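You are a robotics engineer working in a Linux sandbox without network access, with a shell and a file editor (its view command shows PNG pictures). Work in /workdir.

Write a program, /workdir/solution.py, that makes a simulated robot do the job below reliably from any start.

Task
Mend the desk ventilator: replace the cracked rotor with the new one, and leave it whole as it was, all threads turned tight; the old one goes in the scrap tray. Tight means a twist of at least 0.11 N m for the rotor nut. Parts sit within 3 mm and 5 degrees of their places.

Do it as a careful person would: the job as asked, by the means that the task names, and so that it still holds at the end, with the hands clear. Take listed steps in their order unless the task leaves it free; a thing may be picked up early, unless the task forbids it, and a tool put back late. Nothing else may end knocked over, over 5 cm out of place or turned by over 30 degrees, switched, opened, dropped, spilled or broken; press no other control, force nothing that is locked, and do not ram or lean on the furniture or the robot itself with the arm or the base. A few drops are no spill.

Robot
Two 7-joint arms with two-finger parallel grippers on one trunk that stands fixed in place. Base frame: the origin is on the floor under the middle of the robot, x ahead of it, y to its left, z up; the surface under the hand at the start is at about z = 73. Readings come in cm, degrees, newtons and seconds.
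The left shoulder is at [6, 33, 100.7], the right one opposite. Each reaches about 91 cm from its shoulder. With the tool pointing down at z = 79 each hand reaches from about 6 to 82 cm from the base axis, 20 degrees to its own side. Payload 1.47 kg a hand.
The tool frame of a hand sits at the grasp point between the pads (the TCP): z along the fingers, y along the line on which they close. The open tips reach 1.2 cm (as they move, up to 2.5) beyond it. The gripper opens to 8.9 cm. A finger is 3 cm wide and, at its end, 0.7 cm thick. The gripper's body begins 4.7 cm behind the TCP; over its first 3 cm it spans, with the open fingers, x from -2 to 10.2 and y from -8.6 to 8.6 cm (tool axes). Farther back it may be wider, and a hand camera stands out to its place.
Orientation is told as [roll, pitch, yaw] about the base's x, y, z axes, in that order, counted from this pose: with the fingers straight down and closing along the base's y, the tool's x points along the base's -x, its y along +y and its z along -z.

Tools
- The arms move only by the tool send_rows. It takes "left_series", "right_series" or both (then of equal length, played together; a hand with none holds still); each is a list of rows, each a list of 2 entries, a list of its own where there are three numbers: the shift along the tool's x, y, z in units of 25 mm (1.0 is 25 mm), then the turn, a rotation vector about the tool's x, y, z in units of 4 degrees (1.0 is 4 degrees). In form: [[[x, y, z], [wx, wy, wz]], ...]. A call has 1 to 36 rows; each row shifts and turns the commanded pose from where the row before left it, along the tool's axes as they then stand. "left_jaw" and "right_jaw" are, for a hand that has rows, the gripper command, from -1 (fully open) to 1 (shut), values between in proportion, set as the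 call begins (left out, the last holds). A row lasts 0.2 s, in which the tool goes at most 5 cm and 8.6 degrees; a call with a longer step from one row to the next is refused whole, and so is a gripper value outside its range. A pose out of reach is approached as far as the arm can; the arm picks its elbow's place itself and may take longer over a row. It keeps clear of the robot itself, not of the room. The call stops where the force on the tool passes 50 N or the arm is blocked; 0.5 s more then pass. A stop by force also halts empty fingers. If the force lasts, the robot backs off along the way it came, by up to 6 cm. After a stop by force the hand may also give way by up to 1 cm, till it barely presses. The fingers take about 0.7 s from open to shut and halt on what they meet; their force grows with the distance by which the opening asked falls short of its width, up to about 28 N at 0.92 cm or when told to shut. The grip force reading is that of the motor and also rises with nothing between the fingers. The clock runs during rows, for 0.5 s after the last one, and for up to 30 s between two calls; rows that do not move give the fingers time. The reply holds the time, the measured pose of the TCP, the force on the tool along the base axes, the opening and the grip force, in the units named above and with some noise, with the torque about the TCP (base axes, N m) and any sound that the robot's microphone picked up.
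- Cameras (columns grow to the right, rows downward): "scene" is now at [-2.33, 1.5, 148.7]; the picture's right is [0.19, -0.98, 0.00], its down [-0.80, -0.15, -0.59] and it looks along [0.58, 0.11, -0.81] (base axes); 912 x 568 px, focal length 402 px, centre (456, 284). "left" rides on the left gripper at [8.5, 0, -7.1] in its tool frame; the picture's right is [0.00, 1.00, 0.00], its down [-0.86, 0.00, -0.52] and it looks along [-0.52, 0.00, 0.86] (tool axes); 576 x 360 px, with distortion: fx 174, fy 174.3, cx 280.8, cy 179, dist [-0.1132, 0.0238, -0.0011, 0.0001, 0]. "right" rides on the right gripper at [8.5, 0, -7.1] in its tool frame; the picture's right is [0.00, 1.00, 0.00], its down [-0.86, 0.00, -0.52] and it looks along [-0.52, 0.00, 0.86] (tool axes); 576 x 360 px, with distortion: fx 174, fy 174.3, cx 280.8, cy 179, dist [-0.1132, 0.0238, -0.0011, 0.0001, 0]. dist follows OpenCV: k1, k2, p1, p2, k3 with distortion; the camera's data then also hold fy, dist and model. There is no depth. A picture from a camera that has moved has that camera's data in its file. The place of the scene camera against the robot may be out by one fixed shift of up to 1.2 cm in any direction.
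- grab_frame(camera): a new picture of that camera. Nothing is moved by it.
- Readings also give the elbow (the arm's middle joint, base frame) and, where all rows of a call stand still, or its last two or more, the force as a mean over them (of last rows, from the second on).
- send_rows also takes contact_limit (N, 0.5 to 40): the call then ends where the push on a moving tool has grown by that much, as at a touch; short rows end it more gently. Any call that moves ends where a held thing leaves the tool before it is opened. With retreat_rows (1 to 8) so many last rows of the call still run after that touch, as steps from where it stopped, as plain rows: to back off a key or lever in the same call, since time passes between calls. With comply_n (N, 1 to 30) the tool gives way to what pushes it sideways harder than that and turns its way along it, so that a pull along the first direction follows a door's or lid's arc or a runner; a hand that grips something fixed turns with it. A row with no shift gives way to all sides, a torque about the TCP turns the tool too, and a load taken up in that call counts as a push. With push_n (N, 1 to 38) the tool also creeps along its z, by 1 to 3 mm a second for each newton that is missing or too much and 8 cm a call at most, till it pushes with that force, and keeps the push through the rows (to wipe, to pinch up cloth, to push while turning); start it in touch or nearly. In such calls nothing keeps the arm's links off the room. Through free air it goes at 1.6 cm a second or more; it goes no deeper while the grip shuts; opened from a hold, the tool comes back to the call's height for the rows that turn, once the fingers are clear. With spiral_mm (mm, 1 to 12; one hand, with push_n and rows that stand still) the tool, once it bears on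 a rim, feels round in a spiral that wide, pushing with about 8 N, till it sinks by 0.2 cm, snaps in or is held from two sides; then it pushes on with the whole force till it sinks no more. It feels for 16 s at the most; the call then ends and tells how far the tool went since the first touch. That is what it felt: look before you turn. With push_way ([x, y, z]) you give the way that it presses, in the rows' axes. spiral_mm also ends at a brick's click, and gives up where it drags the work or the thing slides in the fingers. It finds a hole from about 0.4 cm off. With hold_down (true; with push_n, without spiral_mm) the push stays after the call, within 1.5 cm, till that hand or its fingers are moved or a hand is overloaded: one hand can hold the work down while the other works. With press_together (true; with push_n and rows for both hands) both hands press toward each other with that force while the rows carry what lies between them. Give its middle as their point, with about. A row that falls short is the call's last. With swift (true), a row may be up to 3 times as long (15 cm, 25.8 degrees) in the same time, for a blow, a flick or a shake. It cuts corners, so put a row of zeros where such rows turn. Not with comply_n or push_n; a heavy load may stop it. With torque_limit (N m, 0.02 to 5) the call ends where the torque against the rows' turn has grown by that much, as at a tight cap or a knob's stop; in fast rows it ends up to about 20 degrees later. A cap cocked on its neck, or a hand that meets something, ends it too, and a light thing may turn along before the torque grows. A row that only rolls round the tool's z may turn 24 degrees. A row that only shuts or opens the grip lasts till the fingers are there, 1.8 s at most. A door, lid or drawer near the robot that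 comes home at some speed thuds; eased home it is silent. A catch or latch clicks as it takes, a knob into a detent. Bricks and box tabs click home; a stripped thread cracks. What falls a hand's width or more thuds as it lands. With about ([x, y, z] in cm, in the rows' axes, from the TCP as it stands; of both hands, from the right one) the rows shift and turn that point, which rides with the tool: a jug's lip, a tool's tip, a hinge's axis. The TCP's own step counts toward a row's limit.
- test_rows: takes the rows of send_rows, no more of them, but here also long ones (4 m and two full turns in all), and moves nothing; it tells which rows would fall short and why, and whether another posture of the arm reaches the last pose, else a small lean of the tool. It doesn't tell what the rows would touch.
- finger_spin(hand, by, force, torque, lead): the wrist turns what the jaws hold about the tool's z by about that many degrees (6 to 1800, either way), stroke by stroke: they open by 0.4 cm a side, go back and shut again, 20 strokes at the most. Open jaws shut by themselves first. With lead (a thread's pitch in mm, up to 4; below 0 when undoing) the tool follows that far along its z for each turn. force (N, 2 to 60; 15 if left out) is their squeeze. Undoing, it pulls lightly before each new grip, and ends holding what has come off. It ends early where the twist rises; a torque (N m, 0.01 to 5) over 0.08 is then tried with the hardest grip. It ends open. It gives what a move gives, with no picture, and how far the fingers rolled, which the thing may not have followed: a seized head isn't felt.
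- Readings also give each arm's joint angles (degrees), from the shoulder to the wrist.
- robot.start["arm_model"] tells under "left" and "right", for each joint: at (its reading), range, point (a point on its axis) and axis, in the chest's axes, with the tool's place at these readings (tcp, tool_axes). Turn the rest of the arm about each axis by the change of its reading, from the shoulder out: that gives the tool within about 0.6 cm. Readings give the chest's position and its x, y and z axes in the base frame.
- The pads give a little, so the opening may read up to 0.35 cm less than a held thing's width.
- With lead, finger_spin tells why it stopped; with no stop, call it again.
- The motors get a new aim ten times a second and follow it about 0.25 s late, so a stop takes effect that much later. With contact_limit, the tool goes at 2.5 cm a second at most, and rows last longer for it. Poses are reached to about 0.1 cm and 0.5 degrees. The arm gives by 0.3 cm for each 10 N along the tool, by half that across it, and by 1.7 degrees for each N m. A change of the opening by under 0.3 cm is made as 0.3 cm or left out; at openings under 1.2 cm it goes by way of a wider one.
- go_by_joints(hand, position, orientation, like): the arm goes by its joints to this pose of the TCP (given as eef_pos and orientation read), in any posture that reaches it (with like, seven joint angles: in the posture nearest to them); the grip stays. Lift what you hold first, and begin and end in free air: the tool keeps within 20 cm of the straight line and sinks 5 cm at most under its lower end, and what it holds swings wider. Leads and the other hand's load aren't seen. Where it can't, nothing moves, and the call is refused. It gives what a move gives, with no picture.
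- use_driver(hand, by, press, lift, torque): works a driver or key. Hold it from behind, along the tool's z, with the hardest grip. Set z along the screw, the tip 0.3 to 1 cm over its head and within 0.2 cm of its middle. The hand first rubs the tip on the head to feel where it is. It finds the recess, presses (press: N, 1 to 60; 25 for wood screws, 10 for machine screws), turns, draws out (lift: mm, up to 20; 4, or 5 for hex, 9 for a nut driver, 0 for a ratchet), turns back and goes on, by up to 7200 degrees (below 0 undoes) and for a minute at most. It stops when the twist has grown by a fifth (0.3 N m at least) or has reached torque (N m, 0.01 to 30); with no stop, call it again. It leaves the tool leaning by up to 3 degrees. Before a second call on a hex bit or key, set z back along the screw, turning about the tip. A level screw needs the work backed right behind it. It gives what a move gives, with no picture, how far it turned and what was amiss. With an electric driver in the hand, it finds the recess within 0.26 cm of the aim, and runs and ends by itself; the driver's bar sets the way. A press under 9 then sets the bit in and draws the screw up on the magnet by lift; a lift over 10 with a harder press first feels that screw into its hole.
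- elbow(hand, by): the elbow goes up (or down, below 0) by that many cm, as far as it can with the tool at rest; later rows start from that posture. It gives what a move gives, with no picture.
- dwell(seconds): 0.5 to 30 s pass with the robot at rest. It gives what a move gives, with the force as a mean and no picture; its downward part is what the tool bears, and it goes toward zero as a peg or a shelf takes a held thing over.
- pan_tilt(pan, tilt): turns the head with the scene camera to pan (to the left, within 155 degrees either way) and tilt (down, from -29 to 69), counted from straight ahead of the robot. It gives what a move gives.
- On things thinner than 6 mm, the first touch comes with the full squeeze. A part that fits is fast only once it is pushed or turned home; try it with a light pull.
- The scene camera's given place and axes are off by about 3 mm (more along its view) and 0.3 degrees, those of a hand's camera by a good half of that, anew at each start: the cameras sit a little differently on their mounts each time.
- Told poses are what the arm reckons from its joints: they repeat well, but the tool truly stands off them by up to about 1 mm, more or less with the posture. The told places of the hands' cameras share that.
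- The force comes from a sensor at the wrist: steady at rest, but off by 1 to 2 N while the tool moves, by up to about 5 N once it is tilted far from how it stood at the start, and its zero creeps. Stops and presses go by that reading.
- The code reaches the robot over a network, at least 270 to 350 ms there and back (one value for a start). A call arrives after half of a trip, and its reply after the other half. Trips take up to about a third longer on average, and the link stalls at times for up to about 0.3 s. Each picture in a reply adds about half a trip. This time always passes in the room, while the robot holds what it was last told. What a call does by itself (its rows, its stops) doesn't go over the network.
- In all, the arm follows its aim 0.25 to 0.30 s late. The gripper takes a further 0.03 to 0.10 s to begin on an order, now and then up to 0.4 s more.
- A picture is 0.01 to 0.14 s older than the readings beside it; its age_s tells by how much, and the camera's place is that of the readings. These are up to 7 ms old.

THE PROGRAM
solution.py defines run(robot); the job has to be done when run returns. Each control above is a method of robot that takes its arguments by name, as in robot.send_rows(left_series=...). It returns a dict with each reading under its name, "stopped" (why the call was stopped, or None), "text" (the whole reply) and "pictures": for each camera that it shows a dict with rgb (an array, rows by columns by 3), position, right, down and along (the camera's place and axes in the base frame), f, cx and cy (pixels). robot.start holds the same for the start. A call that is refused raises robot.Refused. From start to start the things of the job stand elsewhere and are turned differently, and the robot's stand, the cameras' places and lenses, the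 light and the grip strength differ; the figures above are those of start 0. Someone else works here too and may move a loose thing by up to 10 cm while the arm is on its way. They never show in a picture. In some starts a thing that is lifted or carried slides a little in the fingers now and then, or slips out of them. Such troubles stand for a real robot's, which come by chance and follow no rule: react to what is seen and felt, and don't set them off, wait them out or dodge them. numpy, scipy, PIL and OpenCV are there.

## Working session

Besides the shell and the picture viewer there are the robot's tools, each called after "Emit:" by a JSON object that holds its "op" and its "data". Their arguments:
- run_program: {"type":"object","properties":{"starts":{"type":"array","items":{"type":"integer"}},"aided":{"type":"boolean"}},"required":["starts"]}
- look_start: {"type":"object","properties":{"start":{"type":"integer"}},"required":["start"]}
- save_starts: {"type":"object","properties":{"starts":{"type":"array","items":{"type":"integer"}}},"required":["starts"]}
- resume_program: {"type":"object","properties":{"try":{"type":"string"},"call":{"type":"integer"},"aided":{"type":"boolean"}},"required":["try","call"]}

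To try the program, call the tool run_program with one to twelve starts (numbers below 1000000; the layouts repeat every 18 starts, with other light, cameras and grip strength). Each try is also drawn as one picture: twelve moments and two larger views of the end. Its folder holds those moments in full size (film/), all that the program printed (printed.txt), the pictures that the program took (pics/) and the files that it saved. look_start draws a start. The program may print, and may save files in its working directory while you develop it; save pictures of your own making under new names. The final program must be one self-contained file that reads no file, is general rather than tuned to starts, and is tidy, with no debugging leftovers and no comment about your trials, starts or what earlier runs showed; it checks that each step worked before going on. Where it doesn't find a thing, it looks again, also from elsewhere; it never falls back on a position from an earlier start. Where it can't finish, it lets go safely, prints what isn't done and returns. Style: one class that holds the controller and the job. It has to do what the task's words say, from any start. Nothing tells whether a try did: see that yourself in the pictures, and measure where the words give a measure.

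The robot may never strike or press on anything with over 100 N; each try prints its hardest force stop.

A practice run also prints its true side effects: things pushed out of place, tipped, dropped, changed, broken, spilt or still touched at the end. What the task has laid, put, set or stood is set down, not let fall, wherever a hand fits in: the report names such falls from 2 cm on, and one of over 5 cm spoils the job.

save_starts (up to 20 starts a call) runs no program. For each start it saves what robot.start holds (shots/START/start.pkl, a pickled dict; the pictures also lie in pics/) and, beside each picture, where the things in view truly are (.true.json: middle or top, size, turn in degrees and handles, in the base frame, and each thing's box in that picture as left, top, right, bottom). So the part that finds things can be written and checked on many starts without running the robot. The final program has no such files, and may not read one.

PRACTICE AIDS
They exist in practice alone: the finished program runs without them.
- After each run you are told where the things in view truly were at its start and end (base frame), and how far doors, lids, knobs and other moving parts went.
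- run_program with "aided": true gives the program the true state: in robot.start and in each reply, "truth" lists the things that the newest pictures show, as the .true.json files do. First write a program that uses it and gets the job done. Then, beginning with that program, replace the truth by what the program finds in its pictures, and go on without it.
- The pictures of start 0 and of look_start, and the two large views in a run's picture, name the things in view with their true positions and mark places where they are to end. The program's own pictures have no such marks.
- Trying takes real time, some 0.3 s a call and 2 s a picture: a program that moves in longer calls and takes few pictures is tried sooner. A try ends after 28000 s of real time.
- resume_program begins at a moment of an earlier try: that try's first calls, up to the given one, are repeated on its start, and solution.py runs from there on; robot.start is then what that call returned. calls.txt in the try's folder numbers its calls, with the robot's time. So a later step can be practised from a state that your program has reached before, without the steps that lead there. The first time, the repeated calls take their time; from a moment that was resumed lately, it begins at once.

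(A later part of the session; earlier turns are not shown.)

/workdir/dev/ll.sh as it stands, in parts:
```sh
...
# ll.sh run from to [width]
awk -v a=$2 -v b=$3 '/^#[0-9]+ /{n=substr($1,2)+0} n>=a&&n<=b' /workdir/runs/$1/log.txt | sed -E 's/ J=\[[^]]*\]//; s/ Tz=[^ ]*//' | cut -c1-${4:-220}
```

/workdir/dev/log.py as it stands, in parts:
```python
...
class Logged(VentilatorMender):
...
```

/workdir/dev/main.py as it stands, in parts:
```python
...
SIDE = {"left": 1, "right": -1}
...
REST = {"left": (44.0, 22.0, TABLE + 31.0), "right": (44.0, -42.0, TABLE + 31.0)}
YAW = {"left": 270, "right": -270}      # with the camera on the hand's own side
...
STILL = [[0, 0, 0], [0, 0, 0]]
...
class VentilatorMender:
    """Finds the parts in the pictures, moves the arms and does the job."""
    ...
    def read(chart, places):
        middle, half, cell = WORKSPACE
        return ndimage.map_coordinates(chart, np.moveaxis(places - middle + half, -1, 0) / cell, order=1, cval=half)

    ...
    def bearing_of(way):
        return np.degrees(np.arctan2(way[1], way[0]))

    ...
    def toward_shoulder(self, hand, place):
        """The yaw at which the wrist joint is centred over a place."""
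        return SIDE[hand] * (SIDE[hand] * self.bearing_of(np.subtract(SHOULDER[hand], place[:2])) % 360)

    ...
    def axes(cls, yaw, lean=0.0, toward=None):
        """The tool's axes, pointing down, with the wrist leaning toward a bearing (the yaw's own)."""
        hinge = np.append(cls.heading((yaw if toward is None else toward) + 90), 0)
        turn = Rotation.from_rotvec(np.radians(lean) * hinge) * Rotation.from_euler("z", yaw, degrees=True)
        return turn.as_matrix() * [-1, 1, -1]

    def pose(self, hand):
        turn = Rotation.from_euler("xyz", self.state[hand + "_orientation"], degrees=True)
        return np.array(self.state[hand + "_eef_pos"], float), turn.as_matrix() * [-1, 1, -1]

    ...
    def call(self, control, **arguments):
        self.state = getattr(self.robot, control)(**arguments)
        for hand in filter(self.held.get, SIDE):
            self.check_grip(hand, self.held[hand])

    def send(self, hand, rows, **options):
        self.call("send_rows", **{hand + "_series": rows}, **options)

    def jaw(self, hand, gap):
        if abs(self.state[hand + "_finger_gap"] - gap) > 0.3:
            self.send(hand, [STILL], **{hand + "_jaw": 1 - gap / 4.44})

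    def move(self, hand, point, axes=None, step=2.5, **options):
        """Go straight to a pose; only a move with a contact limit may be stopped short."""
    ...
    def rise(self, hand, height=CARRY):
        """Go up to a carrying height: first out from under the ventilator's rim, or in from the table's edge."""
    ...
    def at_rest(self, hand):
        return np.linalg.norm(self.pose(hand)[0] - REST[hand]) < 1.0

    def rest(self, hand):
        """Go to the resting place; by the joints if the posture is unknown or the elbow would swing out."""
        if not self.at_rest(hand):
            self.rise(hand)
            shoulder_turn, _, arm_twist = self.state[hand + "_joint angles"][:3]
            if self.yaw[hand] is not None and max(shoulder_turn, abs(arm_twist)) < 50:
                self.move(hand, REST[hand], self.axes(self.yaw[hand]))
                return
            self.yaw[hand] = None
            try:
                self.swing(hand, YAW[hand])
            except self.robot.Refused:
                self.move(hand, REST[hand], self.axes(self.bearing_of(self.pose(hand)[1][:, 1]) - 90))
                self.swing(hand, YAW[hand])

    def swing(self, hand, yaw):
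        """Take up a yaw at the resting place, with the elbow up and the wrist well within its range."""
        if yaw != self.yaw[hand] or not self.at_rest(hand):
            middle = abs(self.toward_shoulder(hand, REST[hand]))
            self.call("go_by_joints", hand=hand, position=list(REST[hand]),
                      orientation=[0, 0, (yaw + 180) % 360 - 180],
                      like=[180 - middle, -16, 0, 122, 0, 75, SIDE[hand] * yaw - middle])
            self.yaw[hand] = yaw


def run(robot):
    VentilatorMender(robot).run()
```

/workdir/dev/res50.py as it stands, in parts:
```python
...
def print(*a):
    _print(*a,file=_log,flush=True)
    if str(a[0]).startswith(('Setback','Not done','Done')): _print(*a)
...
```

View /tmp/a.png

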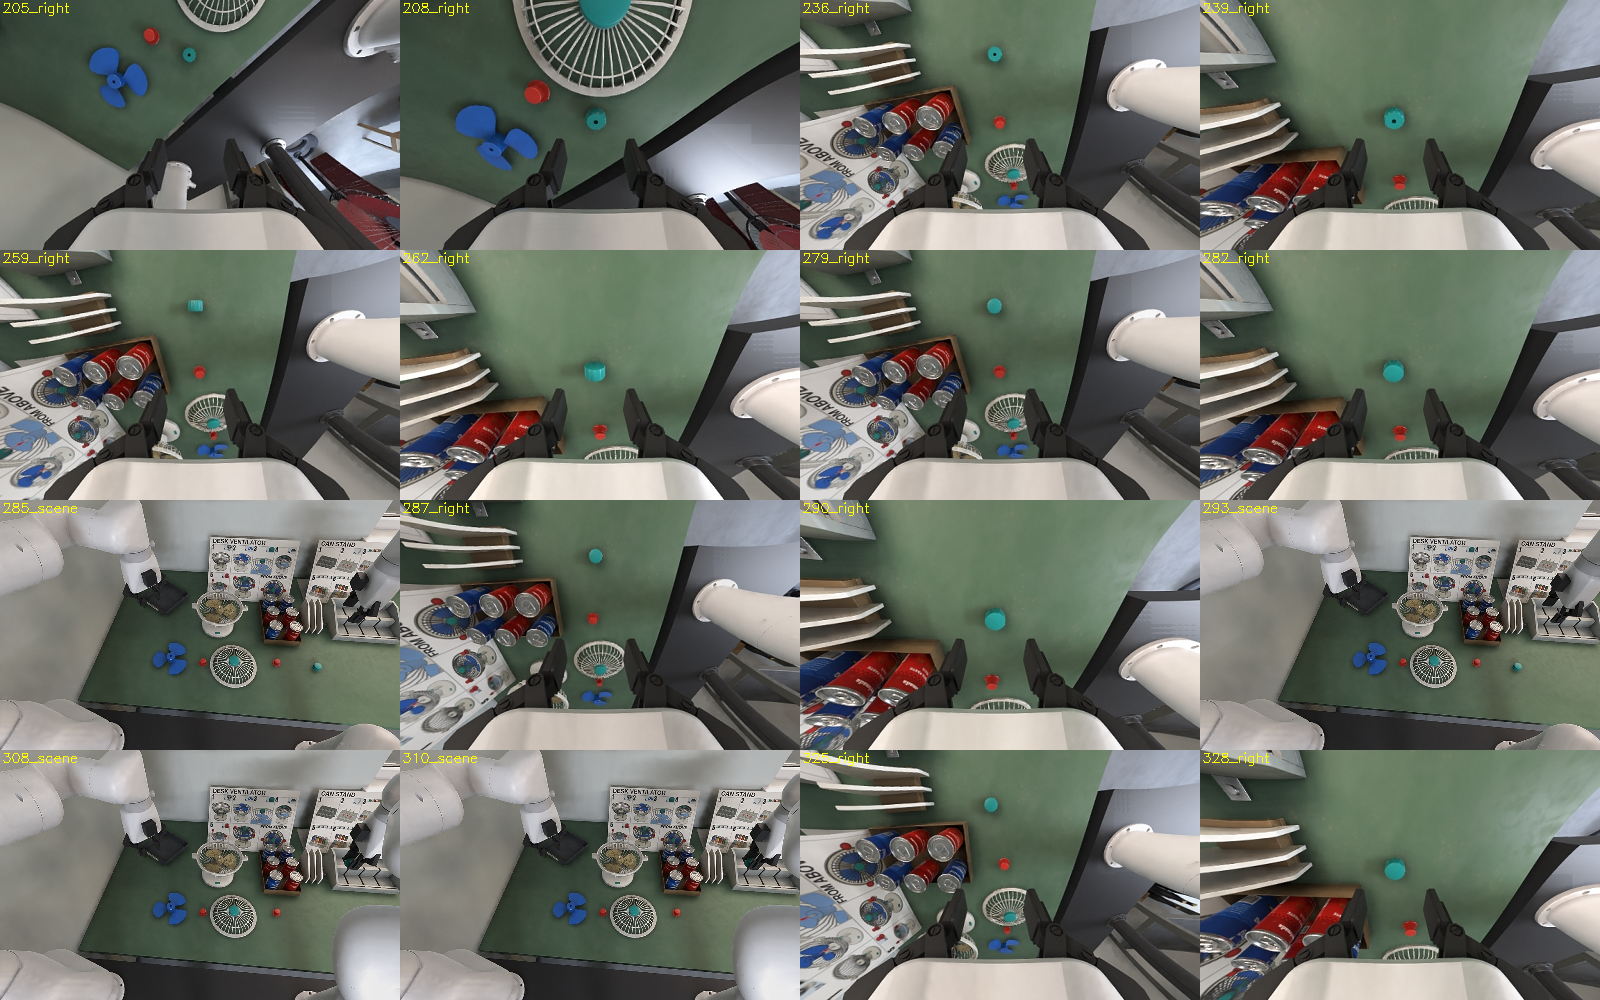

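```bash
cd /workdir; cp dev/main_v9.py solution.py; cmp dev/main.py dev/main_v9.py && echo same; python3 - <<'E'
import re,glob,numpy as np,collections
n=0
for f in sorted(glob.glob('runs/0[5-7]*/log.txt')):
    prev={}
    for l in open(f):
        m=re.match(r'#(\d+) \S+ (\S+) ([lr]) .*?p=(\[[^]]*\]) o=(\[[^]]*\]).* J=(\[[^]]*\])',l)
        if not m: continue
        J=eval(m[6]); h=m[3]; odd=abs(J[2])>60
        if odd and not prev.get(h,(0,False))[1]:
            n+=1
            if n<45: print(f.split('/')[1],m[1],m[2][-60:],h,m[4],m[5],prev.get(h,(0,0))[0],'->',J)
        prev[h]=(J,odd)
print(n)
E
grep -c "no way there" runs/0[5-7]*/printed.txt | grep -v ":0"
```

```text
same
050_start1 137 lip_off>put_aside>pick_up>make_ready>move_tumbled>tip>travel r [38.68,-19.98,95.04] [-0.3,50.0,109.9] [-3, -17, 6, 138, 27, 69, 60] -> [-19, -14, 64, 135, -34, 76, 128]
050_start1 143 off>put_aside>pick_up>make_ready>move_tumbled>tip>rise>shift r [37.84,-17.92,95.05] [-0.2,50.0,110.0] [-4, 33, 56, 133, -64, 86, 167] -> [-22, -12, 71, 133, -33, 79, 130]
053_start37 178 p_off>put_aside>pick_up>make_ready>move_tumbled>tip>set_down r [40.01,-25.9,84.24] [0.2,50.0,109.9] [-25, -26, 60, 143, -30, 65, 117] -> [-63, -15, 101, 146, -41, 56, 137]
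055_start509 356 fit_clip>pick_up>make_ready>move_tumbled>tip>travel r [38.41,-19.6,95.07] [0.0,50.5,119.8] [-3, -13, 7, 135, 25, 72, 53] -> [-17, -26, 63, 142, -30, 65, 118]
055_start509 378 fit_clip>pick_up>make_ready>move_tumbled>tip>set_down r [38.51,-20.22,84.22] [-0.3,49.7,119.9] [-12, -23, 57, 143, -33, 66, 119] -> [-25, 11, 73, 144, -60, 73, 150]
055_start509 383 fit_clip>pick_up>make_ready>move_tumbled>tip>rise>shift r [37.41,-18.25,95.07] [-0.3,49.5,119.9] [-8, 29, 60, 140, -70, 81, 164] -> [-12, -24, 61, 141, -30, 68, 120]
065_start50 80 t_nut>make_ready>move_tumbled>inspect>sight>measure>approach r [43.29,-41.36,82.55] [-0.1,0.1,87.1] [40, -24, -48, 135, -20, 63, 97] -> [47, -5, -61, 146, -7, 36, 86]
065_start50 100 fit_nut>make_ready>fetch>collect>take>rise>shift r [43.69,-40.82,84.06] [-0.1,0.0,90.0] [45, 14, -54, 146, 25, 28, 60] -> [52, -9, -64, 144, -13, 40, 88]
067_start10 453 fit_nut>make_ready>move_tumbled>tip>travel r [40.76,-43.31,94.98] [0.4,-25.1,89.9] [36, -30, -46, 140, -24, 64, 100] -> [47, -33, -68, 132, -7, 69, 78]
067_start15 426 pick_up>make_ready>move_tumbled>inspect>sight>measure>travel r [45.3,-11.14,95.08] [0.1,-0.1,129.4] [98, -7, -56, 124, -7, 60, 96] -> [92, -6, -62, 123, -6, 60, 84]
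067_start15 429 fit_clip>pick_up>make_ready>move_tumbled>rest>rise>shift r [45.28,-11.22,95.05] [0.0,0.0,129.3] [84, 17, -56, 131, 22, 41, 64] -> [95, -7, -64, 123, -7, 60, 85]
067_start4 295 let_go>rest>rise>shift r [66.42,-14.85,95.1] [-0.2,-45.2,60.1] [-40, 42, 57, 115, 18, 13, 104] -> [-46, 32, 63, 113, 20, 23, 109]
067_start7 277 take_clip_off>put_aside>make_ready>fetch>park>set_down r [44.99,-18.91,84.17] [-0.3,-0.2,74.8] [-41, -18, 57, 130, 17, 61, 111] -> [-47, 2, 67, 139, -3, 40, 127]
067_start7 651 t_nut>make_ready>move_tumbled>inspect>sight>measure>approach r [45.26,-23.44,82.53] [0.0,-0.1,113.5] [75, -21, -56, 131, -20, 62, 96] -> [83, 4, -69, 141, 7, 37, 75]
069_start14 158 aside>make_ready>move_tumbled>inspect>sight>measure>approach r [43.48,-30.55,81.94] [0.0,0.1,104.5] [57, -26, -48, 136, -21, 64, 97] -> [66, -5, -62, 147, -9, 35, 86]
070_start2 21 take_clip_off>let_go>rest>rise>back_off r [50.17,-15.3,85.64] [0.0,-45.1,15.2] [-14, 43, 48, 136, 39, -47, 135] -> [-28, 19, 65, 154, 44, -39, 144]
070_start2 70 take_clip_off>approach r [52.42,-14.63,83.21] [-0.1,44.8,-164.8] [-8, -14, 31, 152, 1, -5, 8] -> [-109, -23, 129, 153, -14, -34, 30]
074_start11 521 find_loose>find_loose>examine>inspect>sight>measure>approach r [40.23,-41.95,82.77] [-0.2,-0.1,120.3] [39, -34, -46, 137, -25, 70, 68] -> [46, -16, -63, 151, -22, 39, 62]
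074_start11 529 fit_nut>make_ready>fetch>collect>grip>settle>approach r [40.12,-41.89,78.46] [0.0,0.0,120.1] [42, -23, -58, 149, -27, 47, 66] -> [63, -1, -78, 153, -3, 27, 47]
074_start11 863 find_loose>find_loose>examine>inspect>sight>measure>approach r [39.75,-39.87,81.97] [0.1,0.0,119.9] [40, -36, -44, 139, -26, 70, 71] -> [50, -17, -64, 152, -26, 38, 68]
074_start11 873 pick_up>make_ready>move_tumbled>collect>grip>settle>approach r [39.86,-39.91,78.38] [0.2,0.0,119.8] [44, -24, -56, 150, -28, 48, 70] -> [65, -6, -79, 154, -12, 28, 58]
074_start11 880 fit_clip>pick_up>make_ready>move_tumbled>set_down r [40.03,-42.08,77.89] [0.0,-0.1,85.5] [41, -18, -57, 150, -22, 41, 96] -> [51, 2, -66, 153, 4, 26, 77]
074_start11 883 ip>pick_up>make_ready>move_tumbled>set_down>release>back_off r [40.05,-42.06,78.85] [-0.1,-0.1,85.4] [45, 10, -57, 153, 21, 23, 64] -> [52, -3, -68, 153, -6, 28, 84]
074_start11 889 ck_up>make_ready>move_tumbled>inspect>sight>measure>approach r [39.94,-42.0,82.05] [0.1,0.1,85.4] [37, -32, -46, 140, -25, 66, 102] -> [46, -14, -63, 152, -22, 37, 96]
074_start11 907 pick_up>make_ready>move_tumbled>inspect>sight>measure>travel r [40.04,-42.1,94.99] [-0.1,-0.2,85.2] [71, -51, -59, 139, -43, 78, 131] -> [63, -57, -61, 137, -48, 83, 121]
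074_start3 1075 ck_up>make_ready>move_tumbled>inspect>sight>measure>approach r [40.53,-41.55,81.98] [0.0,0.1,86.8] [38, -31, -46, 140, -25, 65, 100] -> [48, -13, -64, 151, -20, 37, 94]
074_start3 1083 find_loose>find_loose>examine>inspect>sight>measure>approach r [40.54,-42.04,81.98] [0.2,-0.1,89.9] [38, -33, -46, 137, -24, 69, 96] -> [50, -14, -66, 150, -21, 37, 91]
074_start3 1091 t_clip>pick_up>make_ready>fetch>collect>grip>settle>approach r [40.44,-41.88,78.46] [0.0,-0.1,90.3] [43, -23, -58, 148, -26, 47, 96] -> [65, 1, -79, 152, 2, 27, 74]
074_start8 433 t_nut>make_ready>move_tumbled>inspect>sight>measure>approach r [40.69,-43.06,82.72] [0.2,0.0,83.0] [46, -36, -54, 138, -31, 68, 107] -> [57, -22, -76, 148, -32, 42, 105]
29
runs/076_start88/printed.txt:3
```

```bash
cd /workdir; cat dev/ed.py; python3 - <<'E'
s=open('dev/main.py').read()
old=s[s.index("    def rest(self, hand):"):s.index("\n\ndef run(robot):")]
new='''    def rest(self, hand):
        """Go to the resting place; by the joints if the posture is unknown or the elbow would swing out."""
        if not self.at_rest(hand):
            self.rise(hand)
            shoulder_turn, _, arm_twist = self.state[hand + "_joint angles"][:3]
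            if self.yaw[hand] is not None and max(shoulder_turn, abs(arm_twist)) < 50:
                self.move(hand, REST[hand], self.axes(self.yaw[hand]))
            else:
                self.swing(hand, YAW[hand])

    def swing(self, hand, yaw, detours=(0.0, 14.0)):
        """Take up a yaw at the resting place, with the elbow up and the wrist well within its range.

        Where the joints find no way, the tool first goes straight there, and then ahead, to unfold the arm.
        """
        if yaw == self.yaw[hand] and self.at_rest(hand):
            return
        self.yaw[hand] = None
        middle = abs(self.toward_shoulder(hand, REST[hand]))
        try:
            self.call("go_by_joints", hand=hand, position=list(REST[hand]),
                      orientation=[0, 0, (yaw + 180) % 360 - 180],
                      like=[180 - middle, -16, 0, 122, 0, 75, SIDE[hand] * yaw - middle])
        except self.robot.Refused:
            if not detours:
                raise
            upright = self.axes(self.bearing_of(self.pose(hand)[1][:, 1]) - 90)
            self.move(hand, np.add(REST[hand], (detours[0], 0, 0)), upright)
            self.swing(hand, yaw, detours[1:])
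        self.yaw[hand] = yaw
'''
open('dev/main.py','w').write(s.replace(old,new))
E
diff dev/main.py dev/main_v9.py; cat dev/main.py dev/log.py - > solution.py <<'E'

def run(robot):
    s=Logged(robot)
    s.swing('right',-270)
    s.swing('right',-90)
    _print(open('log.txt').read())
E
```

```text
import re
class Ed:
    def __init__(s,f='/workdir/dev/main.py'): s.f=f; s.s=open(f).read()
    def rep(s,a,b):
        assert s.s.count(a)==1,(s.s.count(a),a); s.s=s.s.replace(a,b)
    def method(s,name,new):
        m=re.search(r'(    @\w+\n)?    def %s\(.*?(?=\n    (def |@|# ---)|\n\ndef run)'%name,s.s,re.S)
        assert m,name
        s.s=s.s[:m.start()]+new.strip('\n')+'\n'+s.s[m.end():] if new else s.s[:m.start()]+s.s[m.end()+1:]
    def save(s): compile(s.s,s.f,'exec'); open(s.f,'w').write(s.s)
1164c1164,1169
<             else:
---
>                 return
>             self.yaw[hand] = None
>             try:
>                 self.swing(hand, YAW[hand])
>             except self.robot.Refused:
>                 self.move(hand, REST[hand], self.axes(self.bearing_of(self.pose(hand)[1][:, 1]) - 90))
1167,1176c1172,1175
<     def swing(self, hand, yaw, detours=(0.0, 14.0)):
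<         """Take up a yaw at the resting place, with the elbow up and the wrist well within its range.
< 
<         Where the joints find no way, the tool first goes straight there, and then ahead, to unfold the arm.
<         """
<         if yaw == self.yaw[hand] and self.at_rest(hand):
<             return
<         self.yaw[hand] = None
<         middle = abs(self.toward_shoulder(hand, REST[hand]))
<         try:
---
>     def swing(self, hand, yaw):
>         """Take up a yaw at the resting place, with the elbow up and the wrist well within its range."""
>         if yaw != self.yaw[hand] or not self.at_rest(hand):
>             middle = abs(self.toward_shoulder(hand, REST[hand]))
1180,1186c1179
<         except self.robot.Refused:
<             if not detours:
<                 raise
<             upright = self.axes(self.bearing_of(self.pose(hand)[1][:, 1]) - 90)
<             self.move(hand, np.add(REST[hand], (detours[0], 0, 0)), upright)
<             self.swing(hand, yaw, detours[1:])
<         self.yaw[hand] = yaw
---
>             self.yaw[hand] = yaw
```

Emit:
{"op": "resume_program", "data": {"try": "076_start88", "call": 264}}

```text
start 88: the program ran to its end; ended at 792 s after 6 calls; force stops 0; side effects: cf nut is still touched; picture: runs/079_start88/film.png
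truly, at the start (base frame, cm): new rotor middle [38.7, 17.6, 74.4], turned 100.0 degrees; front guard middle [59.0, -2.0, 87.9], turned -90.0 degrees; rotor nut middle [59.0, -2.0, 86.0], turned -90.0 degrees; guard clip middle [59.0, 8.8, 87.2], turned -90.0 degrees; guard clip middle [59.0, -12.8, 87.2], turned -90.0 degrees; cracked rotor middle [59.0, -2.6, 83.6], turned -90.0 degrees; scrap top [74.3, 26.2, 73.4], turned -124.0 degrees; herring can middle [53.7, -26.3, 77.8], turned -56.0 degrees; desk ventilator middle [59.0, -2.0, 80.1], turned -90.0 degrees; tomato paste can middle [53.7, -34.6, 77.8], turned -73.0 degrees; tomato paste can middle [62.0, -26.3, 77.8], turned -100.0 degrees
truly, at the end (base frame, cm): new rotor middle [38.7, 17.6, 74.4], turned 100.0 degrees; front guard middle [38.1, -9.0, 75.4], turned -115.0 degrees; rotor nut middle [44.0, -42.0, 102.1], turned -71.0 degrees; guard clip middle [38.1, 3.5, 74.0], turned -119.0 degrees; guard clip middle [40.6, -27.1, 74.0], turned -89.0 degrees; cracked rotor middle [58.9, -2.6, 83.6], turned -89.0 degrees; scrap top [74.3, 26.2, 73.4], turned -124.0 degrees; tomato paste can middle [53.7, -34.6, 77.8], turned -73.0 degrees; herring can middle [53.7, -26.3, 77.8], turned -56.0 degrees; tomato paste can middle [62.0, -34.6, 77.8], turned -88.0 degrees; divider middle [64.0, -42.7, 78.2], turned -90.0 degrees; divider middle [64.0, -45.5, 78.2], turned -90.0 degrees; divider middle [64.0, -48.3, 78.2], turned -90.0 degrees; tomato paste can middle [62.0, -26.3, 77.8], turned -100.0 degrees; divider block middle [64.0, -45.5, 74.2], turned 0.0 degrees; card tray middle [62.0, -30.5, 74.7], turned -90.0 degrees
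#1 780.2 swing r  p=[43.97,-42.05,103.95] o=[0.2,0.1,89.9] F=[0.4,0.4,-0.2] Tz=0.01 gap=2.92 J=[103,30,-129,121,23,80,55] E=-20 
#2 783.4 swing>swing r  p=[57.99,-42.0,104.06] o=[-0.3,-0.1,89.9] F=[-0.1,0.4,-0.4] Tz=0.02 gap=2.92 J=[111,-23,-108,93,-22,80,96] E=-43 
#3 786.9 swing>swing>swing r  p=[43.93,-42.02,104.03] o=[0.1,0.3,90.2] F=[0.5,0.0,-0.3] Tz=0.02 gap=2.92 J=[-14,-17,1,122,0,75,76] E=-32 
#4 791.4 swing r  p=[43.95,-41.99,104.01] o=[0.1,0.0,-90.1] F=[0.1,0.3,-0.4] Tz=0.02 gap=2.92 J=[-10,-17,-3,123,-1,75,-102] E=-33
```

```bash
cd /workdir; cp dev/main.py dev/main_v10.py; grep -n "scrap_old_rotor" runs/077_start55513/log.txt | sed -E 's/ J=\[[^]]*\]//; s/ Tz=[^ ]*//' | cut -c1-170 | tail -22; cat dev/mkres.py; grep -h "Setback-drop old rotor" runs/*/printed.txt | cut -c1-120 | tail -30
```

```text
157:#148 PIC 23 left scrap_old_rotor>survey>measure
159:#149 PIC 24 scene scrap_old_rotor>find_tray>look_around>scene
160:#150 509.4 scrap_old_rotor>find_tray>look_into_tray>travel>rest l  p=[43.94,22.09,103.92] o=[0.2,-0.1,-89.8] F=[-0.5,-0.9,-0.6] gap=6.0 E=34 
161:#151 512.4 scrap_old_rotor>find_tray>look_into_tray>travel>swing l  p=[43.97,21.98,103.98] o=[0.0,-0.1,171.5] F=[-0.7,-1.2,-0.5] gap=6.0 E=34 
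162:#152 515.4 scrap_old_rotor>find_tray>look_into_tray>travel l  p=[65.45,24.53,96.95] o=[0.0,-0.2,171.7] F=[-0.5,-0.8,-0.9] gap=6.0 E=30 
163:#153 PIC 25 left scrap_old_rotor>find_tray>look_into_tray
164:#154 519.0 scrap_old_rotor>travel l  p=[59.09,-2.01,97.02] o=[-0.1,0.1,147.0] F=[-0.7,-0.6,-0.8] gap=6.0 E=22 
165:#155 520.3 scrap_old_rotor>grip>jaw l  p=[59.08,-2.0,97.03] o=[0.0,0.1,147.0] F=[-0.4,-0.9,-0.7] gap=5.33 E=22 
166:#156 524.6 scrap_old_rotor>grip>settle>approach l  p=[59.04,-1.94,88.82] o=[0.0,0.1,146.5] F=[-0.7,-0.9,-0.5] gap=5.33 E=22 
167:#157 526.5 scrap_old_rotor>grip l  p=[58.99,-1.91,86.45] o=[0.0,0.1,146.5] F=[-1.0,-0.7,-0.8] gap=5.33 E=22 
168:#158 528.5 scrap_old_rotor>grip>jaw l  p=[58.98,-1.9,86.47] o=[0.0,0.1,146.5] F=[-0.9,-0.7,-0.5] gap=3.41 E=22 
169:#159 531.7 scrap_old_rotor>take>shift l  p=[58.97,-1.86,90.92] o=[0.0,0.1,146.5] F=[-0.7,-0.6,-0.7] gap=3.41 E=22 
170:#160 533.1 scrap_old_rotor>take>rise>shift l  p=[58.91,-1.86,95.0] o=[0.0,0.1,146.5] F=[-0.4,-0.7,-1.0] gap=3.41 E=22 inhand [0.09,-0.02,3.1] tilt 1 
171:#161 535.8 scrap_old_rotor>travel l  p=[66.3,17.68,94.99] o=[0.0,0.1,172.8] F=[-0.9,-0.5,-0.7] gap=3.41 E=28 inhand [0.04,0.04,3.09] tilt 1 
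172:#162 537.6 scrap_old_rotor>set_down l  p=[69.01,25.19,85.65] o=[0.0,0.2,172.9] F=[-0.7,-1.0,-0.3] gap=3.41 E=30 inhand [0.02,0.05,3.05] tilt 1 
173:#163 541.1 scrap_old_rotor>set_down l  p=[68.96,25.09,79.48] o=[0.0,0.1,172.9] F=[-0.5,-0.7,-0.5] gap=3.41 E=30 inhand [0.08,0.04,3.08] tilt 1 
174:#164 544.1 scrap_old_rotor>set_down>touch l  p=[69.03,25.09,77.91] o=[0.0,0.1,172.9] F=[-0.4,-0.9,-0.4] gap=3.41 E=30 inhand [0.01,0.05,3.11] tilt 0 ['TOUCH']
175:#165 545.4 scrap_old_rotor>set_down>release>jaw l  p=[69.02,25.09,77.91] o=[0.0,0.1,172.9] F=[-0.8,-1.0,-0.5] gap=4.99 E=30 
176:#166 546.8 scrap_old_rotor>set_down>release>back_off l  p=[68.92,25.08,80.9] o=[0.0,0.2,172.9] F=[-0.6,-0.5,-0.6] gap=4.99 E=30 
177:#167 549.3 scrap_old_rotor>look_into_tray>travel>rise>shift l  p=[69.01,25.02,94.93] o=[0.0,0.1,172.9] F=[-0.7,-0.7,-0.7] gap=4.99 E=30 
178:#168 550.5 scrap_old_rotor>look_into_tray>travel l  p=[67.01,25.36,95.0] o=[0.0,0.2,172.8] F=[-0.4,-0.7,-0.6] gap=4.99 E=30 
179:#169 PIC 26 left scrap_old_rotor>look_into_tray
import sys,pickle,glob,numpy as np
# mkres.py run:last_pic:first_step[:last_step] ... -> solution.py that resumes the job (case chosen by the robot's time)
cases={}
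for spec in sys.argv[1:]:
    run,last,first,*end=spec.split(':'); sh={}
    for i in range(1,int(last)+1):
        d=pickle.load(open(f'/workdir/runs/{run}/p{i:03d}.pkl','rb'))
        if d['shift'] is not None: sh[d['cam']]=d['shift'].tolist()
    import t27; from pk import load
    ds=[load(f) for f in sorted(glob.glob(f'/workdir/runs/{run}/p0[01]*.pkl'))]
    cal=[i for i,q in enumerate(ds) if 'calibrate' in q['where']]
    use=cal+[next(i for i,q in enumerate(ds) if i>cal[-1] and q['cam']=='scene')]
    m=t27.mk(d['centre']); m.chart_clutter([dict(ds[i]['pic'],rgb=m.balanced(np.float32(ds[i]['pic']['rgb']))) for i in use])
    cases[d['state']['t']]=(np.packbits(m.clutter>0).tobytes().hex(),int(first),int(end[0]) if end else None,d['centre'].tolist(),sh,{k:v.tolist() for k,v in d['places'].items()})
    print(run,[l.split()[0] for l in open(f'/workdir/runs/{run}/log.txt') if f' PIC {last} ' in l],d['state']['t'])
src=open('/workdir/dev/main.py').read().replace('        while steps and self.attempt','        steps=steps[self.FIRST:self.LAST]\n        while steps and self.attempt')
src+=open('/workdir/dev/log.py').read()+f'''
CASES={cases}
class Resumed(Logged):
    def run(s):
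        free,s.FIRST,s.LAST,centre,sh,places=CASES[min(CASES,key=lambda t:abs(t-s.state['t']+0.3))]
        s.clutter=s.depth_within(np.unpackbits(np.frombuffer(bytes.fromhex(free),np.uint8))[:201*201].reshape(201,201)>0)
        s.centre=np.array(centre); s.bearing=90.
        s.camera_shift={{k:np.array(v) for k,v in sh.items()}}
        s.places={{k:np.array(v) for k,v in places.items()}}
        s.slipped={{[None,'left clip','right clip','guard','nut','old rotor','new rotor','nut','guard','left clip','right clip'][s.FIRST]}}
        s.let_go()
        super().run()
Main=Resumed
'''
open('/workdir/solution.py','w').write(src)
Setback-drop old rotor call 178 from r=0.0 b=178 z=18.2 -> r=0.0 b=350 z=10.6 tilt 0
Setback-drop old rotor call 205 from r=0.0 b=78 z=17.8 -> r=0.3 b=238 z=10.6 tilt 0
Setback-drop old rotor call 451 from r=19.6 b=62 z=22.0 -> r=14.9 b=58 z=1.4 tilt 0
Setback-drop old rotor call 303 from r=0.1 b=141 z=18.2 -> r=0.1 b=240 z=10.6 tilt 0
Setback-drop old rotor call 223 from r=19.2 b=63 z=22.1 -> r=23.7 b=62 z=2.6 tilt 13
Setback-drop old rotor call 160 from r=8.5 b=48 z=22.0 -> r=2.3 b=36 z=11.3 tilt 20
Setback-drop old rotor call 205 from r=12.8 b=72 z=22.1 -> r=17.5 b=44 z=1.4 tilt 180
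Setback-drop old rotor call 284 from r=0.0 b=77 z=21.2 -> r=0.1 b=213 z=10.6 tilt 0
Setback-drop old rotor call 213 from r=14.2 b=66 z=22.0 -> r=17.4 b=39 z=1.4 tilt 180
```

```bash
cd /workdir; cat dev/main.py - > solution.py <<'E'

def run(robot):
    s=VentilatorMender(robot)
    s.jaw('left',6.0); s.send('left',[STILL]*8); s.rest('left')
E
```

```text
(no output)
```

Emit:
{"op": "resume_program", "data": {"try": "077_start55513", "call": 162}}

```text
start 55513: the program ran to its end; ended at 547 s after 4 calls; force stops 0; side effects: none; picture: runs/080_start55513/film.png
truly, at the start (base frame, cm): new rotor middle [37.4, 9.7, 74.4], turned -137.0 degrees; front guard middle [59.0, -2.0, 87.9], turned -90.0 degrees; rotor nut middle [59.0, -2.0, 86.0], turned -90.0 degrees; guard clip middle [59.0, 8.8, 87.2], turned -90.0 degrees; guard clip middle [59.0, -12.8, 87.2], turned -90.0 degrees; cracked rotor middle [59.0, -2.6, 83.6], turned -90.0 degrees; scrap top [69.0, 25.3, 73.4], turned -92.0 degrees; herring can middle [53.7, -26.3, 77.8], turned -56.0 degrees; desk ventilator middle [59.0, -2.0, 80.1], turned -90.0 degrees; tomato paste can middle [53.7, -34.6, 77.8], turned -73.0 degrees; tomato paste can middle [62.0, -26.3, 77.8], turned -100.0 degrees
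truly, at the end (base frame, cm): new rotor middle [37.4, 9.7, 74.4], turned -137.0 degrees; front guard middle [30.1, -16.9, 75.4], turned -120.0 degrees; rotor nut middle [42.6, 21.9, 74.0], turned -90.0 degrees; guard clip middle [38.0, -4.0, 74.0], turned -105.0 degrees; guard clip middle [40.4, -26.0, 74.0], turned -90.0 degrees; cracked rotor middle [71.2, 25.4, 74.8], turned -61.0 degrees; scrap top [69.0, 25.3, 73.4], turned -92.0 degrees; tomato paste can middle [53.7, -34.6, 77.8], turned -73.0 degrees; herring can middle [53.7, -26.3, 77.8], turned -56.0 degrees; tomato paste can middle [62.0, -34.6, 77.8], turned -88.0 degrees; divider middle [64.0, -42.7, 78.2], turned -90.0 degrees; divider middle [64.0, -45.5, 78.2], turned -90.0 degrees; divider middle [64.0, -48.3, 78.2], turned -90.0 degrees; tomato paste can middle [62.0, -26.3, 77.8], turned -100.0 degrees; divider block middle [64.0, -45.5, 74.2], turned 0.0 degrees; card tray middle [62.0, -30.5, 74.7], turned -90.0 degrees
```

```bash
cd /workdir; cp dev/main.py solution.py; awk 'length>118' solution.py
```

```text
(no output)
```

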